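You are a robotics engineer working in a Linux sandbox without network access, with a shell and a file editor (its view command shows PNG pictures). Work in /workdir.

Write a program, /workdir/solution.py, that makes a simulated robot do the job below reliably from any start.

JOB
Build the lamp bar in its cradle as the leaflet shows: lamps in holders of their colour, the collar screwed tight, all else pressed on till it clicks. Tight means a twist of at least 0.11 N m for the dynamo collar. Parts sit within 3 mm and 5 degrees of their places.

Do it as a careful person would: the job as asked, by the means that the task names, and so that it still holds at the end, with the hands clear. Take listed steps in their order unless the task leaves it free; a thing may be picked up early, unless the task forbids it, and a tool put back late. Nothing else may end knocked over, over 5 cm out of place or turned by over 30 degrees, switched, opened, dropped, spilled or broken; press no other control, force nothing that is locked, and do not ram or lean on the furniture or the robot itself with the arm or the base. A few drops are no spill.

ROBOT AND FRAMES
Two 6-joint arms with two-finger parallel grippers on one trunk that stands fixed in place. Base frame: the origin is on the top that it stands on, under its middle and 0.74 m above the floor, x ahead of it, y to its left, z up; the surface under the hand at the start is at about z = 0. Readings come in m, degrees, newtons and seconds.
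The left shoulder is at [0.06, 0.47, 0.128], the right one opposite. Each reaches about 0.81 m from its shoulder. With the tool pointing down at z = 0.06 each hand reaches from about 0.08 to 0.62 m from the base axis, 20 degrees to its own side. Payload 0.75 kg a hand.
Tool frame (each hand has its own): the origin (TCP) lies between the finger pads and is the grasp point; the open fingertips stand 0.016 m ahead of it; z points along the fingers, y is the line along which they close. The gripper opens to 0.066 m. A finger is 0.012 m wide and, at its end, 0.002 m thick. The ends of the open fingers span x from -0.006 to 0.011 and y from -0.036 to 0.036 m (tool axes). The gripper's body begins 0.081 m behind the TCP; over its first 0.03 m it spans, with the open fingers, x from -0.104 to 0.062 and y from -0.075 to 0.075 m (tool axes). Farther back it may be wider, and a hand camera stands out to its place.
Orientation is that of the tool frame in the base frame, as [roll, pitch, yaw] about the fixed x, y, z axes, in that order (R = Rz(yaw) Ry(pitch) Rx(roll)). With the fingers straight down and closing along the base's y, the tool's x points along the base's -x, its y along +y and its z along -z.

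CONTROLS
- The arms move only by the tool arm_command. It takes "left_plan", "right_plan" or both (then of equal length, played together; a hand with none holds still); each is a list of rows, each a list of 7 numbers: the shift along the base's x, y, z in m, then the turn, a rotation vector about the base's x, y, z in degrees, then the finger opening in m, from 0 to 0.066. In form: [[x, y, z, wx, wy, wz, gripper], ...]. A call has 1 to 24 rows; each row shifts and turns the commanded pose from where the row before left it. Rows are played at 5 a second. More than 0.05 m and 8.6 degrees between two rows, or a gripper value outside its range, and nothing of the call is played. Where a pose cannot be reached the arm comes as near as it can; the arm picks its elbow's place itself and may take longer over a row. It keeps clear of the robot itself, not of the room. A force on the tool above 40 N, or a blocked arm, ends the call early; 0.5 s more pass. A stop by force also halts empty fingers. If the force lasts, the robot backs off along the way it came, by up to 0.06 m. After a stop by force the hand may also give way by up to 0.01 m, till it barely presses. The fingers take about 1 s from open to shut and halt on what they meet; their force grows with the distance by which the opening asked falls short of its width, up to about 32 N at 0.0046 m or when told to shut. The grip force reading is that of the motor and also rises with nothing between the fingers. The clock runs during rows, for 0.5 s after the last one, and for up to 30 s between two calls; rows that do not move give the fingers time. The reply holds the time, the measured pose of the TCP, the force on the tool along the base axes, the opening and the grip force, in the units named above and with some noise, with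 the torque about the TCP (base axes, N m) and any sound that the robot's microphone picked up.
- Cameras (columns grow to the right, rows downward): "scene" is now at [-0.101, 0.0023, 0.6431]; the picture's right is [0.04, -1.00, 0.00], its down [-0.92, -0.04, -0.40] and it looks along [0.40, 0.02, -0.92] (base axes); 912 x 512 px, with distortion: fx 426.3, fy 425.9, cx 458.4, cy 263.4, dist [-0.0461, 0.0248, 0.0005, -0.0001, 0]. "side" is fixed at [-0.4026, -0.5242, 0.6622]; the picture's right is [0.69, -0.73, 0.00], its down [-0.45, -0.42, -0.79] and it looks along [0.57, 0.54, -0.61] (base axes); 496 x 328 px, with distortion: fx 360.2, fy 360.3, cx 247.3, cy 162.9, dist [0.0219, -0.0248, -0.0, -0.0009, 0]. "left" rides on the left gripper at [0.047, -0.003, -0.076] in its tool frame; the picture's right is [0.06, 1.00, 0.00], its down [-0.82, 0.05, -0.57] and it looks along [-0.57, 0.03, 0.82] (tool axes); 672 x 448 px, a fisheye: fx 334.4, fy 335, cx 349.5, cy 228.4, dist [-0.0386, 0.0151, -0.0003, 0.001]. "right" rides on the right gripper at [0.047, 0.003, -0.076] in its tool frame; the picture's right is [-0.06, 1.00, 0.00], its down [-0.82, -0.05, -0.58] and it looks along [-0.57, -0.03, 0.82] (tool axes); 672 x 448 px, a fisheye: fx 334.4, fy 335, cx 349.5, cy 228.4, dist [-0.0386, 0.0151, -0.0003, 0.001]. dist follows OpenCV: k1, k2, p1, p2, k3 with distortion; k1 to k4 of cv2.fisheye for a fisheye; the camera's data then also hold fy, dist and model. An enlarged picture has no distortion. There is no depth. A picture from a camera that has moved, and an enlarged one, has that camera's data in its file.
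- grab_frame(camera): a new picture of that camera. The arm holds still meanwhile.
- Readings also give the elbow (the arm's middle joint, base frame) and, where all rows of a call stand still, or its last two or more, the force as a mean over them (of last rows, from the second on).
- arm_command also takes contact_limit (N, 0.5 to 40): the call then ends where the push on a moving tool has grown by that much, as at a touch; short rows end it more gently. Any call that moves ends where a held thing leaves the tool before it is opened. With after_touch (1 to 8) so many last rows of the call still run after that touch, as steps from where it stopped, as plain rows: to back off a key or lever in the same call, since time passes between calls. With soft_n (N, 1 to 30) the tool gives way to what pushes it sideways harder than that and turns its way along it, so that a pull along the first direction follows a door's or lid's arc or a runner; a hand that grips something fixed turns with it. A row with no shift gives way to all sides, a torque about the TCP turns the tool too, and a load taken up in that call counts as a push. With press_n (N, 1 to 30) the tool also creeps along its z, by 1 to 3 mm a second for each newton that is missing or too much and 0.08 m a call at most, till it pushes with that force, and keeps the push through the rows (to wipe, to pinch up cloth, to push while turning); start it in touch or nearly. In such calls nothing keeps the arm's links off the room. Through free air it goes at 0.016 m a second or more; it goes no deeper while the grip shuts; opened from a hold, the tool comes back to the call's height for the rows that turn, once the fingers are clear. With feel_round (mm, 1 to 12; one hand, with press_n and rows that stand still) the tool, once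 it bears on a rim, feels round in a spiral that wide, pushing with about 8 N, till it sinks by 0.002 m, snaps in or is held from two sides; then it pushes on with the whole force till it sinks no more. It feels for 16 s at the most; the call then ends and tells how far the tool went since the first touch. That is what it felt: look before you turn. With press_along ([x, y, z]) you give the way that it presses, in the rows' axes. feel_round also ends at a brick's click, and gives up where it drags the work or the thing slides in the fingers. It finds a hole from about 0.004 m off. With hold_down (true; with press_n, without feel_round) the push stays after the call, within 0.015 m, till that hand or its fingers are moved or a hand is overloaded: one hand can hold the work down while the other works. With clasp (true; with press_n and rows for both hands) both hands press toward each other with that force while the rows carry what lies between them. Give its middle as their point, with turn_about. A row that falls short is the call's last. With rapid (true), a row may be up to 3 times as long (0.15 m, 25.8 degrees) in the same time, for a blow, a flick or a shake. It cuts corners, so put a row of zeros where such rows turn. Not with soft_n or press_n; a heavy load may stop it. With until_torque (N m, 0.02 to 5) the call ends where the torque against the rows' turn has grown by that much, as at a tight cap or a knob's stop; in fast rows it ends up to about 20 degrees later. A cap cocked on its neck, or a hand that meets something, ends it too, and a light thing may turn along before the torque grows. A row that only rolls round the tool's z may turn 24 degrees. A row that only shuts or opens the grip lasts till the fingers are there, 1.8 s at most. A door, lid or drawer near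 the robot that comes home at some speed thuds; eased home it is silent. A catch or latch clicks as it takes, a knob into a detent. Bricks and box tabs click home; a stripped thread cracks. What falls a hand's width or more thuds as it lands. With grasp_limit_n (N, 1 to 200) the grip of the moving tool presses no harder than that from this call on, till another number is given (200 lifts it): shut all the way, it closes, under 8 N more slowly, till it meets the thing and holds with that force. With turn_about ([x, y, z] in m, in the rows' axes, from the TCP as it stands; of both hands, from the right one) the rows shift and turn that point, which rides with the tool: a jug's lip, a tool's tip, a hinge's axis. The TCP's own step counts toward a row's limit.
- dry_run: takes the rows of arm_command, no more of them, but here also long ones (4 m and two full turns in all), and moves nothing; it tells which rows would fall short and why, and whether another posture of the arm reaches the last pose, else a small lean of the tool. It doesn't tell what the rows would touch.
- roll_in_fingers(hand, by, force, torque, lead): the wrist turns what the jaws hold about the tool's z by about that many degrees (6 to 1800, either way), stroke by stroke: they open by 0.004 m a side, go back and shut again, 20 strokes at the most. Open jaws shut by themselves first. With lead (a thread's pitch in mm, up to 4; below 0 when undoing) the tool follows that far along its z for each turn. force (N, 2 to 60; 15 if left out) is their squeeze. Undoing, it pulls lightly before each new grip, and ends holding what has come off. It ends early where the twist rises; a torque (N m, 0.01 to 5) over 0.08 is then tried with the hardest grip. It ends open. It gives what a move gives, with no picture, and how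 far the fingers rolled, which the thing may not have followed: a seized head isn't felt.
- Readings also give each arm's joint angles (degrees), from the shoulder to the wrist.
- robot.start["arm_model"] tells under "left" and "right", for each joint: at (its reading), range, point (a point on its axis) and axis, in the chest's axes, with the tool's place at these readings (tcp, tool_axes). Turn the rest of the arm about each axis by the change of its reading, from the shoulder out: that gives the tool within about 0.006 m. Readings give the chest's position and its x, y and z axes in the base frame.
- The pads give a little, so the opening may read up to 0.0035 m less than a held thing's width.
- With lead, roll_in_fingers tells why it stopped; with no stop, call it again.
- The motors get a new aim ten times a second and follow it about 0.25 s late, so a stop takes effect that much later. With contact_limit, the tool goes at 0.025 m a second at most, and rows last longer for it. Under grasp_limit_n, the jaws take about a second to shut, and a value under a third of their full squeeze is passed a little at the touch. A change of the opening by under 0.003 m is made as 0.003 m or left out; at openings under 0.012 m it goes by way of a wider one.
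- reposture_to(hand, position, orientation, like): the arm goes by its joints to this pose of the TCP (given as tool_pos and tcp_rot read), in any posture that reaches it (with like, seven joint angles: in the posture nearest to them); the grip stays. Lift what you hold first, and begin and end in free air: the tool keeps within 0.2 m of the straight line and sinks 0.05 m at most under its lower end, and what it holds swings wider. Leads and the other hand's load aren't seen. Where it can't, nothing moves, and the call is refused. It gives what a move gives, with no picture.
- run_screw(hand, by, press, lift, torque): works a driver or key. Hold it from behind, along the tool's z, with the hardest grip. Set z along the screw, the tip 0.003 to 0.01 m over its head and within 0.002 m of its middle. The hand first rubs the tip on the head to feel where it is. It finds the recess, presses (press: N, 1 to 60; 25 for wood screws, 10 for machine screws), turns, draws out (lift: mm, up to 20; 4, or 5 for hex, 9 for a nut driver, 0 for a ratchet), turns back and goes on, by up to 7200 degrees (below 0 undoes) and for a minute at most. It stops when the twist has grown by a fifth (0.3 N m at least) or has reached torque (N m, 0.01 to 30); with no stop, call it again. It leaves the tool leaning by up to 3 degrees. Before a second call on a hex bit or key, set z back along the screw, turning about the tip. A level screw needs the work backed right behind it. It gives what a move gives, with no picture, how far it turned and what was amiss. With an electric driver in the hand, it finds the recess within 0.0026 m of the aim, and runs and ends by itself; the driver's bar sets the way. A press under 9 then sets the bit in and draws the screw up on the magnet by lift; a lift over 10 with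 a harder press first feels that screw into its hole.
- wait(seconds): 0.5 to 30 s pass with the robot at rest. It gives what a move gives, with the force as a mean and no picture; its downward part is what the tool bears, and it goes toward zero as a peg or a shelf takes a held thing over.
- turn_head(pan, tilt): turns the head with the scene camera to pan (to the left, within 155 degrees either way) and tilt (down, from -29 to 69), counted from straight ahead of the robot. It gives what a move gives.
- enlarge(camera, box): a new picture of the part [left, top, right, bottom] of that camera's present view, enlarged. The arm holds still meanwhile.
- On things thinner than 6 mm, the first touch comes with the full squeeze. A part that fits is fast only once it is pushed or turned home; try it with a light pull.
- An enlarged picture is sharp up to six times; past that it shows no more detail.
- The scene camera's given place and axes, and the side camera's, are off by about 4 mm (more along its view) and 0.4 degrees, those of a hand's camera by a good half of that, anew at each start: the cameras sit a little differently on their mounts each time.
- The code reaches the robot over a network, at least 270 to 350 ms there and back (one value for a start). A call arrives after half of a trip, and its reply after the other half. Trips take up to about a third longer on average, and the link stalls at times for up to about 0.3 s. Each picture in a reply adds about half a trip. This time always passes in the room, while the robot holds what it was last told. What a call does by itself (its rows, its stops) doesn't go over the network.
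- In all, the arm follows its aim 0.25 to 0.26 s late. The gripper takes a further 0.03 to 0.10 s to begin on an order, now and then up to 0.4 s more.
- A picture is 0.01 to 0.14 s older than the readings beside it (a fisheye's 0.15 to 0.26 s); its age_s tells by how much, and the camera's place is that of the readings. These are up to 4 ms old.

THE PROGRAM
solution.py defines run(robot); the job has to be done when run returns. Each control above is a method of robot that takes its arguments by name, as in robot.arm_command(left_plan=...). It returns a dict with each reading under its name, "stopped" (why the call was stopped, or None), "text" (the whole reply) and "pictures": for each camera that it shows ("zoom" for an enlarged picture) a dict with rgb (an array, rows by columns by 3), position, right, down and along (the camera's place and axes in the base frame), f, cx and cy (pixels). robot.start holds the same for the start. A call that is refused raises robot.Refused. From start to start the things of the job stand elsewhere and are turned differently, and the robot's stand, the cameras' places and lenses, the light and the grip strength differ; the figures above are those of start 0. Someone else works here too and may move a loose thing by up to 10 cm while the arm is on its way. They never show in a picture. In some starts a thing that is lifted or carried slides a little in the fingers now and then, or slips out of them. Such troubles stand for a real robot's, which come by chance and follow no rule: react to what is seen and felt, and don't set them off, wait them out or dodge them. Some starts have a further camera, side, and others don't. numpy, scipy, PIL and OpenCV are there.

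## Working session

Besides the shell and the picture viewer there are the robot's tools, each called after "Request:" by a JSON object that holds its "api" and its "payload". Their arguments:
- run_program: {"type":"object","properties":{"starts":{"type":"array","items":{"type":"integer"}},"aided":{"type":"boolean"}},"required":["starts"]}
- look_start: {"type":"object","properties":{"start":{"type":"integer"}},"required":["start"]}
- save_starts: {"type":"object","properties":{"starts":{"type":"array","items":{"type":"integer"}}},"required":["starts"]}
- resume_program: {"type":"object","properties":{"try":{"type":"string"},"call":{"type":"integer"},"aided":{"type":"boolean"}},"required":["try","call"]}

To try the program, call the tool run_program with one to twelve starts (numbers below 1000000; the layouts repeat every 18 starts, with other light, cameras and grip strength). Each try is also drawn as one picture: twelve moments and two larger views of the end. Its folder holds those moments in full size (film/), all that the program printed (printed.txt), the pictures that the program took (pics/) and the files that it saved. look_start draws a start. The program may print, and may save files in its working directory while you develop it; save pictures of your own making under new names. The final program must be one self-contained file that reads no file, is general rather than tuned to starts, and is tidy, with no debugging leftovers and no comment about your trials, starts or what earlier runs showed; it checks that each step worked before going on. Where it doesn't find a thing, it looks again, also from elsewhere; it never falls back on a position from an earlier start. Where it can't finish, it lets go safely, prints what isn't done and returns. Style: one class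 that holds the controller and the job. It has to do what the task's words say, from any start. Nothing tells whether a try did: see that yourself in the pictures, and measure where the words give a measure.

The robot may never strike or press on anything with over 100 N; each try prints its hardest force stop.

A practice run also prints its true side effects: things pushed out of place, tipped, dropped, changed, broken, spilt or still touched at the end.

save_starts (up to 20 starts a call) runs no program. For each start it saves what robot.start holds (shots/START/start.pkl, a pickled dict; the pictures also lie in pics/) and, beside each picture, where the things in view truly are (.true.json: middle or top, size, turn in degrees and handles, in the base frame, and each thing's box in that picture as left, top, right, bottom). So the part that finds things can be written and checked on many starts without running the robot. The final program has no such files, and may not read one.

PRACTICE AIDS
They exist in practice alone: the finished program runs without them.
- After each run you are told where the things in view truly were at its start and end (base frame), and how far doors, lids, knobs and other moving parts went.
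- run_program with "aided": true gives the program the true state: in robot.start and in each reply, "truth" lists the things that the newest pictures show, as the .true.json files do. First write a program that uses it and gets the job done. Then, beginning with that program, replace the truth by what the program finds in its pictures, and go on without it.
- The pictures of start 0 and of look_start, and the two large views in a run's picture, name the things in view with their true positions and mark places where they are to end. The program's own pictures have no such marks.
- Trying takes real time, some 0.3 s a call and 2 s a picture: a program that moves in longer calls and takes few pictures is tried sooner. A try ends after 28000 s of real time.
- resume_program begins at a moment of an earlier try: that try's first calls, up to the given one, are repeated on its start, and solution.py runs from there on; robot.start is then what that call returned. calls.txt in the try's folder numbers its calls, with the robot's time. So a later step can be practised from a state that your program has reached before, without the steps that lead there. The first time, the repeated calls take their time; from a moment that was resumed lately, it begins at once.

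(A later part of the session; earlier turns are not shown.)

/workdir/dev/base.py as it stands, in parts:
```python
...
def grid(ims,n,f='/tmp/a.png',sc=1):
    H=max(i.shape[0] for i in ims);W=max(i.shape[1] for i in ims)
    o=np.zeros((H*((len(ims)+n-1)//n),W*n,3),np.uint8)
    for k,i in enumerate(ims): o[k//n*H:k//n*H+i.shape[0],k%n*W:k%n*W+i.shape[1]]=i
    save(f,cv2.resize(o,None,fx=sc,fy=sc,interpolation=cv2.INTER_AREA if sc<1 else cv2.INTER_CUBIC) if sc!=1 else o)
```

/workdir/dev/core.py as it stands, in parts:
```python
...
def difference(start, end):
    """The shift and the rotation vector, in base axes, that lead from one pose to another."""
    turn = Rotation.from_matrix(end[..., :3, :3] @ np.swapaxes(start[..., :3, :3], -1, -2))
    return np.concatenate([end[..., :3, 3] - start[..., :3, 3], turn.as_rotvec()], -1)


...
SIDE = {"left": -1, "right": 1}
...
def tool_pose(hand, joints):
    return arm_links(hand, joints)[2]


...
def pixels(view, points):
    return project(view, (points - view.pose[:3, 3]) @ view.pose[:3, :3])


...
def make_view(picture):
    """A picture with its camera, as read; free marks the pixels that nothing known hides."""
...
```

View /workdir/start0/pics/000_scene.png

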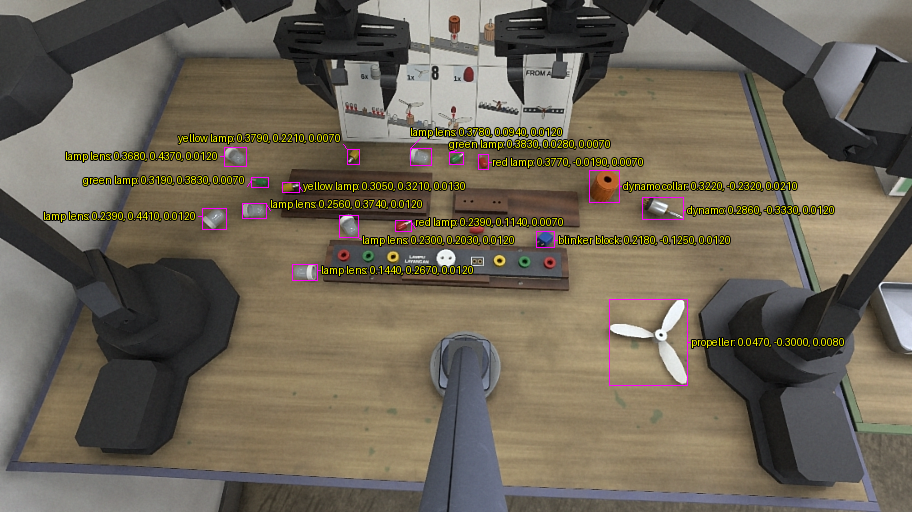

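```bash
cd /workdir; ls runs/002_start0/pics runs/003_start0/pics runs/004_start0 runs/006_start0; cat solution.py; cat shots/0/pics/000_scene.true.json | head -60; cat dev/ba.py
```

```text
runs/002_start0/pics:
000_left.json
000_left.png
000_right.json
000_right.png
000_scene.json
000_scene.png
000_side.json
000_side.png
003_scene.json
003_scene.png
004_zoom.json
004_zoom.png
005_zoom.json
005_zoom.png
006_zoom.json
006_zoom.png
007_zoom.json
007_zoom.png
008_zoom.json
008_zoom.png

runs/003_start0/pics:
000_left.json
000_left.png
000_right.json
000_right.png
000_scene.json
000_scene.png
000_side.json
000_side.png
003_zoom.json
003_zoom.png
004_zoom.json
004_zoom.png
005_zoom.json
005_zoom.png
006_zoom.json
006_zoom.png
009_scene.json
009_scene.png
010_zoom.json
010_zoom.png
011_zoom.json
011_zoom.png
012_zoom.json
012_zoom.png
013_zoom.json
013_zoom.png
014_zoom.json
014_zoom.png
015_zoom.json
015_zoom.png
016_zoom.json
016_zoom.png
017_zoom.json
017_zoom.png

runs/004_start0:
calls.txt
film
film.png
pics
printed.txt
solution.py

runs/006_start0:
calls.txt
film
film.png
pics
printed.txt
solution.py
import sys; sys.path.insert(0,'/workdir/dev')
from base import *
def rows(h,Q,g=0.066):
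    P=[fk(h,q) for q in Q]
    return [[*map(float,b[0]-a[0]),*map(float,np.degrees(logr(b[1]@a[1].T))),g] for a,b in zip(P,P[1:])]
def run(robot):
    h='left'; log=[]
    r = robot.arm_command(left_plan=[[-0.01,0.04,0.0,0,0,0,0.066]]*6, right_plan=[[-0.01,-0.04,0.0,0,0,0,0.066]]*6)
    def go(Q,**k):
        R=rows(h,Q)
        for i in range(0,len(R),24): r=robot.arm_command(left_plan=R[i:i+24],**k)
        return r
    def path(a,b):
        n=2
        while 1:
            Q=np.linspace(a,b,n); R=np.array(rows(h,Q))
            if np.linalg.norm(R[:,:3],axis=1).max()<0.045 and np.linalg.norm(R[:,3:6],axis=1).max()<8.3 and abs(Q[1]-Q[0]).max()<0.2: return Q
            n+=1
    qc=np.radians([30,-10,100,0,80,0]); r=repost(robot,h,*fk(h,qc),qc)
    for q in ([40,-10,105,40,-30,100],[40,-10,105,-80,30,-100],[45,-5,100,100,-50,-120],[40,-10,105,0,40,60]):
        q=np.radians(q); t=r['clock']; r=go(path(qc,q)); qc=q
        print('path',np.degrees(q),np.degrees(rq(r,h)).round(1),r['stopped'],r['clock']-t)
    r=repost(robot,h,*fk(h,qc),qc)
    for P,R in (([0.2,0.2,0.1],tool(np.radians(160),0.8)),([0.25,-0.08,0.1],tool(np.radians(60),0.8)),([0.25,-0.05,0.1],tool(np.radians(120),0.))):
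        q=min(ik(h,np.array(P),R),key=lambda q:abs(q[3]))
        r=go(path(qc,q)); qc=q; print('posture',np.degrees(q).round())
        out=[]
        for st in [0.5]*5+[-0.5]*9+[0.5]*7+[0,0]:
            qn=qc+np.radians(st)*np.array([1,-1,1,1,1,1]); r=go([qc,qn]); qc=qn
            out.append(np.degrees(rq(r,h)-qc)*[1,-1,1,1,1,1])
        print(np.array(out).T.round(1))
        for k in range(3):
            A=np.radians([0.8,1.2,1.5,1.2,1.2,1.2])
            Q=[qc]+[q+A*a*(-1)**k for a in (1,-.85,.7,-.6,.5,-.4,.3,-.2,0)]
            r=go(Q); qc=q; print('dither',np.degrees(rq(r,h)-qc).round(1),((rd(r,h)[0]-fk(h,q)[0])*1000).round(1))
    print(r['text'])
{"time_s": 0.0, "things": [{"name": "dynamo", "centre": [0.286, -0.333, 0.012], "size": [0.024, 0.024, 0.071], "yaw": -116.0, "tilt": 90, "foot_top_z": [0.0, 0.024], "box": [642, 197, 683, 219]}, {"name": "dynamo collar", "centre": [0.322, -0.232, 0.021], "size": [0.038, 0.038, 0.043], "yaw": 105.0, "tilt": 0, "foot_top_z": [0.0, 0.043], "box": [589, 170, 619, 202]}, {"name": "blinker block", "centre": [0.218, -0.125, 0.012], "size": [0.018, 0.014, 0.027], "yaw": 50.0, "tilt": 103, "foot_top_z": [0.0, 0.023], "box": [536, 231, 554, 247]}, {"name": "red lamp", "centre": [0.377, -0.019, 0.007], "size": [0.014, 0.014, 0.03], "yaw": -158.0, "tilt": 90, "foot_top_z": [0.0, 0.014], "box": [478, 154, 488, 169]}, {"name": "green lamp", "centre": [0.383, 0.028, 0.007], "size": [0.014, 0.014, 0.03], "yaw": -51.0, "tilt": 90, "foot_top_z": [0.0, 0.014], "box": [449, 152, 463, 164]}, {"name": "yellow lamp", "centre": [0.305, 0.321, 0.013], "size": [0.014, 0.014, 0.03], "yaw": 18.0, "tilt": 90, "foot_top_z": [0.006, 0.021], "box": [282, 182, 299, 192]}, {"name": "yellow lamp", "centre": [0.379, 0.221, 0.007], "size": [0.014, 0.014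, 0.03], "yaw": 155.0, "tilt": 90, "foot_top_z": [0.0, 0.014], "box": [347, 149, 359, 164]}, {"name": "green lamp", "centre": [0.319, 0.383, 0.007], "size": [0.014, 0.014, 0.03], "yaw": -101.0, "tilt": 90, "foot_top_z": [0.0, 0.014], "box": [251, 177, 268, 187]}, {"name": "red lamp", "centre": [0.239, 0.114, 0.007], "size": [0.014, 0.014, 0.03], "yaw": -145.0, "tilt": 90, "foot_top_z": [-0.002, 0.016], "box": [395, 220, 411, 231]}, {"name": "lamp lens", "centre": [0.378, 0.094, 0.012], "size": [0.024, 0.024, 0.034], "yaw": -107.0, "tilt": 90, "foot_top_z": [0.0, 0.024], "box": [410, 148, 431, 165]}, {"name": "lamp lens", "centre": [0.144, 0.267, 0.012], "size": [0.024, 0.024, 0.034], "yaw": 90.0, "tilt": 90, "foot_top_z": [0.0, 0.024], "box": [292, 264, 317, 280]}, {"name": "lamp lens", "centre": [0.239, 0.441, 0.012], "size": [0.024, 0.024, 0.034], "yaw": -38.0, "tilt": 90, "foot_top_z": [0.0, 0.024], "box": [202, 208, 226, 229]}, {"name": "lamp lens", "centre": [0.256, 0.374, 0.012], "size": [0.024, 0.024, 0.034], "yaw": -89.0, "tilt": 90, "foot_top_z": [0.0, 0.024], "box": [242, 203, 266, 218]}, {"name": "lamp lens", "centre": [0.368, 0.437, 0.012], "size": [0.024, 0.024, 0.034], "yaw": -124.0, "tilt": 90, "foot_top_z": [0.0, 0.024], "box": [224, 147, 246, 166]}, {"name": "lamp lens", "centre": [0.23, 0.203, 0.012], "size": [0.024, 0.024, 0.034], "yaw": 125.0, "tilt": 90, "foot_top_z": [0.0, 0.024], "box": [339, 215, 358, 237]}, {"name": "propeller", "centre": [0.047, -0.3, 0.008], "size": [0.133, 0.119, 0.016], "yaw": -71.0, "tilt": 0, "foot_top_z": [0.0, 0.016], "box": [609, 299, 687, 385]}]}from base import *
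import glob
from scipy.optimize import least_squares
from scipy.ndimage import map_coordinates
from scipy.sparse import lil_matrix
D0=dict(bx=172,by=32.5,ba=0,hz=27,hr=9.3,y1=85,y2=125,y3=165,oz=29,orr=14.6,pz=19,pw=21,pl=185,cz=6,cw=37,cl=199,sz=16,sw=33,sl=70,
 ax=302,ay=197,aa=0,aw=50,al=130,az=6,kx=-27,kw=14,kl=126,kz=18,kp=42,kr=4,ex=287,ey=-82,ea=0,ew=35,el=110,ez=6,fy=60,fw=18,fl=45,fz=16,blk=50,bw=7.3,bl=9.9)
names=list(D0)
def circ(c,r,n):
    t=np.linspace(0,2*np.pi,n,endpoint=False); return np.array(c)+r*np.c_[np.cos(t),np.sin(t),0*t], np.c_[-np.sin(t),np.cos(t),0*t]
def line(a,b,n):
    a=np.array(a,float);b=np.array(b,float); t=np.linspace(0.06,0.94,n)[:,None]; return a+(b-a)*t, np.tile(unit(b-a),(n,1))
def rect(cx,cy,w,l,z,nl,nw):
    return [line([cx+s*w,cy-l,z],[cx+s*w,cy+l,z],nl) for s in (-1,1)]+[line([cx-w,cy+s*l,z],[cx+w,cy+s*l,z],nw) for s in (-1,1)]
def slab(w,l,z,nl,nw):
    out=[]
    for g,nrm in zip(rect(0,0,w,l,z,nl,nw),([-1,0,0],[1,0,0],[0,-1,0],[0,1,0])):
        out.append((g[0],g[1],np.tile(nrm,(len(g[0]),1))))
        out.append((g[0]*[1,1,0],g[1],-np.tile(nrm,(len(g[0]),1))))
    return out
NRM=[None]
def model(v):
    class d: pass
    for k,x in zip(names,v): setattr(d,k,x)
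    A=[circ([0,s*y,d.hz],d.hr,20) for s in(-1,1) for y in (d.y1,d.y2,d.y3)]+[circ([0,0,d.oz],d.orr,24)]
    for s in (-1,1):
        for t in (-1,1): A.append(line([s*d.pw,t*75,d.pz],[s*d.pw,t*d.pl,d.pz],10))
        A.append(line([s*d.pw,-70,d.pz],[s*d.pw,70,d.pz],10))
        A.append(line([-d.pw,s*d.pl,d.pz],[d.pw,s*d.pl,d.pz],6))
        A.append(line([s*d.sw,-d.sl,d.sz],[s*d.sw,d.sl,d.sz],10))
        for t in (-1,1): A.append(line([s*22,t*d.sl,d.sz],[s*d.sw,t*d.sl,d.sz],3))
    A+=slab(d.cw,d.cl,d.cz,24,8)
    B=slab(d.aw,d.al,d.az,18,10)+rect(d.kx,0,d.kw,d.kl,d.kz,14,3)+[circ([d.kx,(k-2.5)*d.kp,d.kz],d.kr,8) for k in range(6)]
    C=slab(d.ew,d.el,d.ez,16,8)+rect(0,d.fy,d.fw,d.fl,d.fz,6,3)
    P=[];T=[];NRM[0]=np.vstack([g[2] if len(g)>2 else 0*g[0] for g in A+B+C])
    for G,x,y,a in ((A,d.bx,d.by,d.ba),(B,d.ax,d.ay,d.aa),(C,d.ex,d.ey,d.ea)):
        R=rot(2,np.radians(a)); P.append(np.vstack([g[0] for g in G])@R.T+[x,y,0]); T.append(np.vstack([g[1] for g in G])@R.T)
    return np.vstack(P)/1000,np.vstack(T)
def pj(c,x,X): return c.loc((X-c.p-x[:3]/1000)@(rv(np.radians(x[3:]))@c.R))
def search(c,x,P,T,L):
    u=pj(c,x,P); t=pj(c,x,P+T*1e-4)-u; n=np.c_[-t[:,1],t[:,0]]; n/=np.linalg.norm(n,axis=1,keepdims=True)
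    s=np.arange(-L-1,L+1.1,0.5); g=u[:,None]+n[:,None]*s[None,:,None]
    I=np.stack([map_coordinates(c.im[...,k],[g[...,1],g[...,0]],order=1) for k in range(3)],-1)
    ok=map_coordinates(c.ok,[g[...,1],g[...,0]],order=0).all(1)&(((P-c.p)@c.R[:,2])>0.02)
    ok&=((c.p-P)*NRM[0]).sum(1)<=0
    e=np.linalg.norm(I[:,2:]-I[:,:-2],axis=2); ss=s[1:-1]
    k=np.argmax((e*np.exp(-0.5*(ss/L)**2))[:,1:-1],1)+1; i=np.arange(len(k)); a,b,cc=e[i,k-1],e[i,k],e[i,k+1]
    ok&=(b>=a)&(b>=cc)&(b>5)
    off=ss[k]+0.25*(a-cc)/np.minimum(a-2*b+cc,-1e-6)
    return np.where(ok)[0],(u+n*off[:,None])[ok],n[ok]
def rings(c):
    h=cv2.cvtColor(c.rgb,cv2.COLOR_RGB2HSV).astype(int); H,S,V=h[...,0],h[...,1],h[...,2]; out={}
    for k,m in (('r',((H<6)|(H>172))&(S>130)&(V>90)),('g',(H>50)&(H<85)&(S>80)&(V>50)),('y',(H>18)&(H<32)&(S>150)&(V>150)),('w',(S<30)&(V>200))):
        n,l,st,ce=cv2.connectedComponentsWithStats(np.uint8(m)); out[k]=ce[1:][st[1:,4]>25]
    return out
def prep(L,v):
    for h in SIGN:
        A=np.array([e['pic']['rgb'].max(2) for e in L if e['h']==h])
        ok=cv2.erode(np.uint8(np.percentile(A,75,axis=0)>115),np.ones((7,7)))
        for e in L:
            if e['h']==h: e['c']=Cam(e['pic']); e['c'].ok=ok
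    for e in L:
        c=e['c']; c.im=cv2.GaussianBlur(c.rgb.astype(np.float32),(0,0),0.7); rg=rings(c)
        X=np.array([[0,y,0.026] for y in (-.165,-.125,-.085,0,.085,.125,.165)])@rot(2,np.radians(v[2])).T+[v[0]/1000,v[1]/1000,0]; x=np.zeros(6)
        for gate in (45,20,8):
            u=pj(c,x,X); I=[];U=[]
            for i,k in enumerate('rgywygr'):
                if len(rg[k]):
                    d=np.linalg.norm(rg[k]-u[i],axis=1)
                    if d.min()<gate: I.append(i);U.append(rg[k][d.argmin()])
            if I: x=least_squares(lambda x:np.r_[(pj(c,x,X[I])-U).ravel()/1.5,x[:3]/5,x[3:]/3],x,loss='soft_l1').x
        e['x']=x
def solve(cams,xs,v,free,Ls):
    fi=[names.index(k) for k in free]; N=len(cams)
    for L in Ls:
        P,T=model(v); obs=[search(c,x,P,T,L*getattr(c,'sc',1)) for c,x in zip(cams,xs)]
        for it in range(3):
            P,_=model(v); dP=[]
            for i in fi:
                w=v.copy(); w[i]+=0.01; dP.append(model(w)[0])
            H=np.zeros((6*N+len(fi),)*2); g=np.zeros(len(H)); rms=[]
            for k,(c,x,(I,U,n)) in enumerate(zip(cams,xs,obs)):
                f=lambda x,P:((pj(c,x,P[I])-U)*n).sum(1); r=f(x,P)
                J=np.array([(f(x+0.01*np.eye(6)[j],P)-r)/0.01 for j in range(6)]+[(f(x,p)-r)/0.01 for p in dP]).T
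                w=1/(1+(r/(L*0.25*getattr(c,'sc',1)))**2)/0.25; ix=np.r_[6*k:6*k+6,6*N:len(H)]
                H[np.ix_(ix,ix)]+=J.T@(J*w[:,None]); g[ix]+=J.T@(r*w); pr=1/np.array([6,6,6,3,3,3.])**2
                H[ix[:6],ix[:6]]+=pr; g[ix[:6]]+=pr*x; rms.append(np.median(abs(r)))
            ix=np.arange(6*N,len(H)); pr=np.array([1e4 if k in('y3','bx','by','ba') else 0.05 for k in free]); H[ix,ix]+=pr
            s=-np.linalg.solve(H,g); xs=xs+s[:6*N].reshape(-1,6); v=v.copy(); v[fi]+=s[6*N:]
    return xs,v,rms
if __name__=='__main__':
    L=pickle.load(open('../runs/005_start0/log.pkl','rb')); v=np.array([D0[k] for k in names],float); prep(L,v)
    cams=[e['c'] for e in L]; xs=np.array([e['x'] for e in L])
    Z=[load(f) for f in sorted(glob.glob('../runs/005_start0/pics/*zoom.png'))]
    for c in Z: c.im=cv2.GaussianBlur(c.rgb.astype(np.float32),(0,0),0.7); c.ok=np.ones(c.rgb.shape[:2],np.uint8); c.sc=1
    cams+=Z; xs=np.vstack([xs,np.zeros((2,6))])
    xs,v,rms=solve(cams,xs,v,[],[10,8,6,4,4])
    xs,v,rms=solve(cams,xs,v,names,[4,4,3,3,2,2,2])
    print({k:round(float(x),1) for k,x in zip(names,v)}); print(np.round(rms,2)); print(xs[-2:])
    for e,x in zip(L,xs):
        e['x']=x; p,R=rd(e['r'],e['h']); c=e['c']; dR=rv(np.radians(x[3:])); pt=c.p+x[:3]/1000+dR@(p-c.p)
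        e['dp']=(pt-p)*1000; e['dr']=x[3:]
        if 0: print(e['h'][0],np.degrees(rq(e['r'],e['h'])).round(),e['dp'].round(1),e['dr'].round(1))
    pickle.dump([{k:e[k] for k in('h','r','dp','dr','x')} for e in L],open('cal0.pkl','wb'))
    ims=[]; P,_=model(v)
    for k in (0,3,7,21,27,41):
        im=cams[k].rgb.copy()
        for u in pj(cams[k],xs[k],P): cv2.circle(im,tuple(int(a*16) for a in np.clip(u,-9,2000)),12,(255,0,255),-1,cv2.LINE_AA,4)
        ims.append(im[:448,:672])
    grid(ims,3,sc=0.9)
```

```bash
cd /workdir/dev; python -c "
from base import *
import glob
fs=sorted(glob.glob('../runs/003_start0/pics/*zoom.png'))
print(fs)
grid([cv2.imread(f)[...,::-1] for f in fs[4:16]],3,sc=0.7)
grid([cv2.imread(f)[...,::-1] for f in fs[:4]],2,f='/tmp/b.png')
"
```

```text
['../runs/003_start0/pics/003_zoom.png', '../runs/003_start0/pics/004_zoom.png', '../runs/003_start0/pics/005_zoom.png', '../runs/003_start0/pics/006_zoom.png', '../runs/003_start0/pics/010_zoom.png', '../runs/003_start0/pics/011_zoom.png', '../runs/003_start0/pics/012_zoom.png', '../runs/003_start0/pics/013_zoom.png', '../runs/003_start0/pics/014_zoom.png', '../runs/003_start0/pics/015_zoom.png', '../runs/003_start0/pics/016_zoom.png', '../runs/003_start0/pics/017_zoom.png']
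```

View /tmp/a.png

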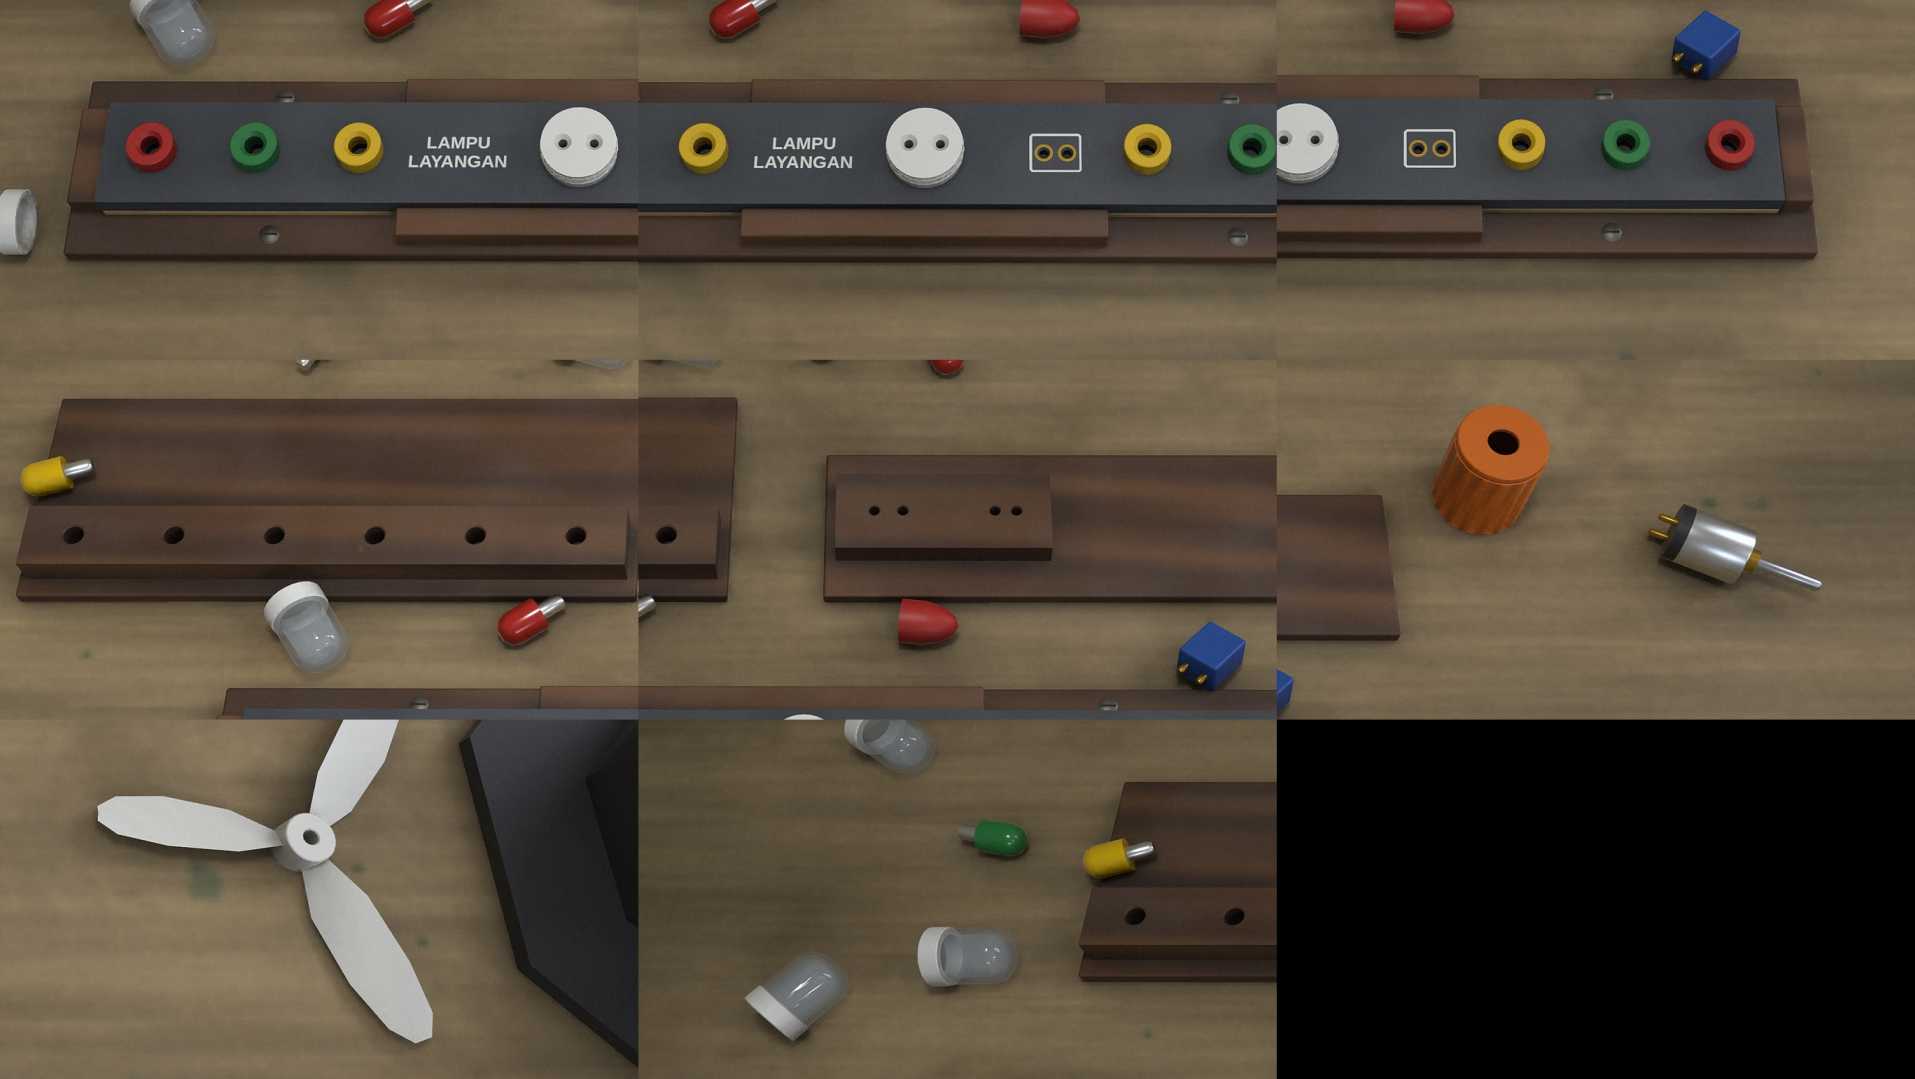

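View /tmp/b.png

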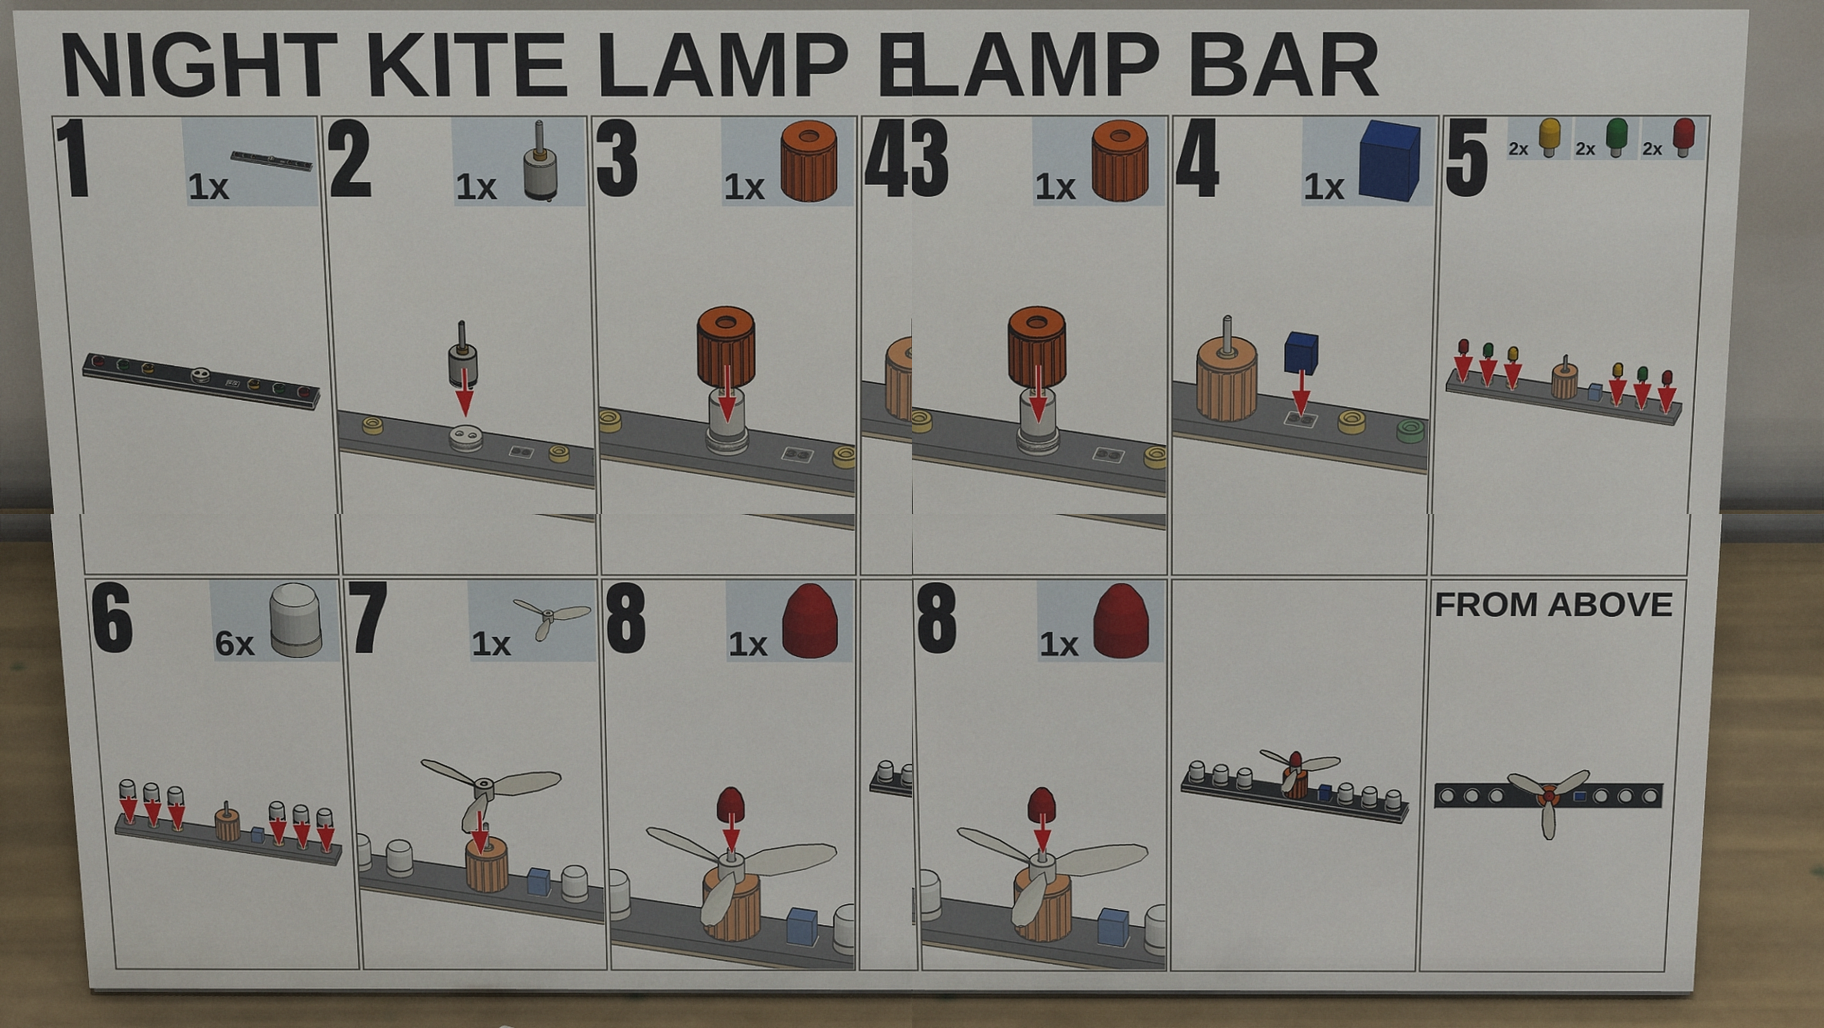

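```bash
cd /workdir; cat > solution.py <<'E'
import sys,time; sys.path.insert(0,'/workdir/dev')
from core import *
def run(robot):
    t=time.time(); plans={}
    for h in SIDE:
        q=np.radians(np.delete(robot.start[h+'_joint angles'],2))
        P=tool_pose(h,np.linspace(q,np.radians([5,-15,95,0,90,0]),14)); d=difference(P[:-1],P[1:])
        plans[h+'_plan']=np.c_[d[:,:3],np.degrees(d[:,3:]),np.full(len(d),0.066)].tolist()
    r=robot.arm_command(**plans); robot.turn_head(pan=0,tilt=63)
    v=make_view(robot.grab_frame(camera='scene')['pictures']['scene'])
    u=pixels(v,np.array([[0.62,0.5,0.03],[0.62,-0.5,0.03],[-0.02,0.42,0],[-0.02,-0.42,0],[0.25,0.55,0],[0.25,-0.5,0]]))
    lo=np.maximum(u.min(0),0); hi=np.minimum(u.max(0),[912,512]); w=np.array([176,99])
    n=np.ceil((hi-lo)/(w-10)).astype(int)
    for y in np.linspace(lo[1],hi[1]-w[1],n[1]):
        for x in np.linspace(lo[0],hi[0]-w[0],n[0]):
            robot.enlarge(camera='scene',box=[int(x),int(y),int(x+w[0]),int(y+w[1])])
    print(n,r['left_tool_pos'],r['stopped'],time.time()-t)
E
```

```text
(no output)
```

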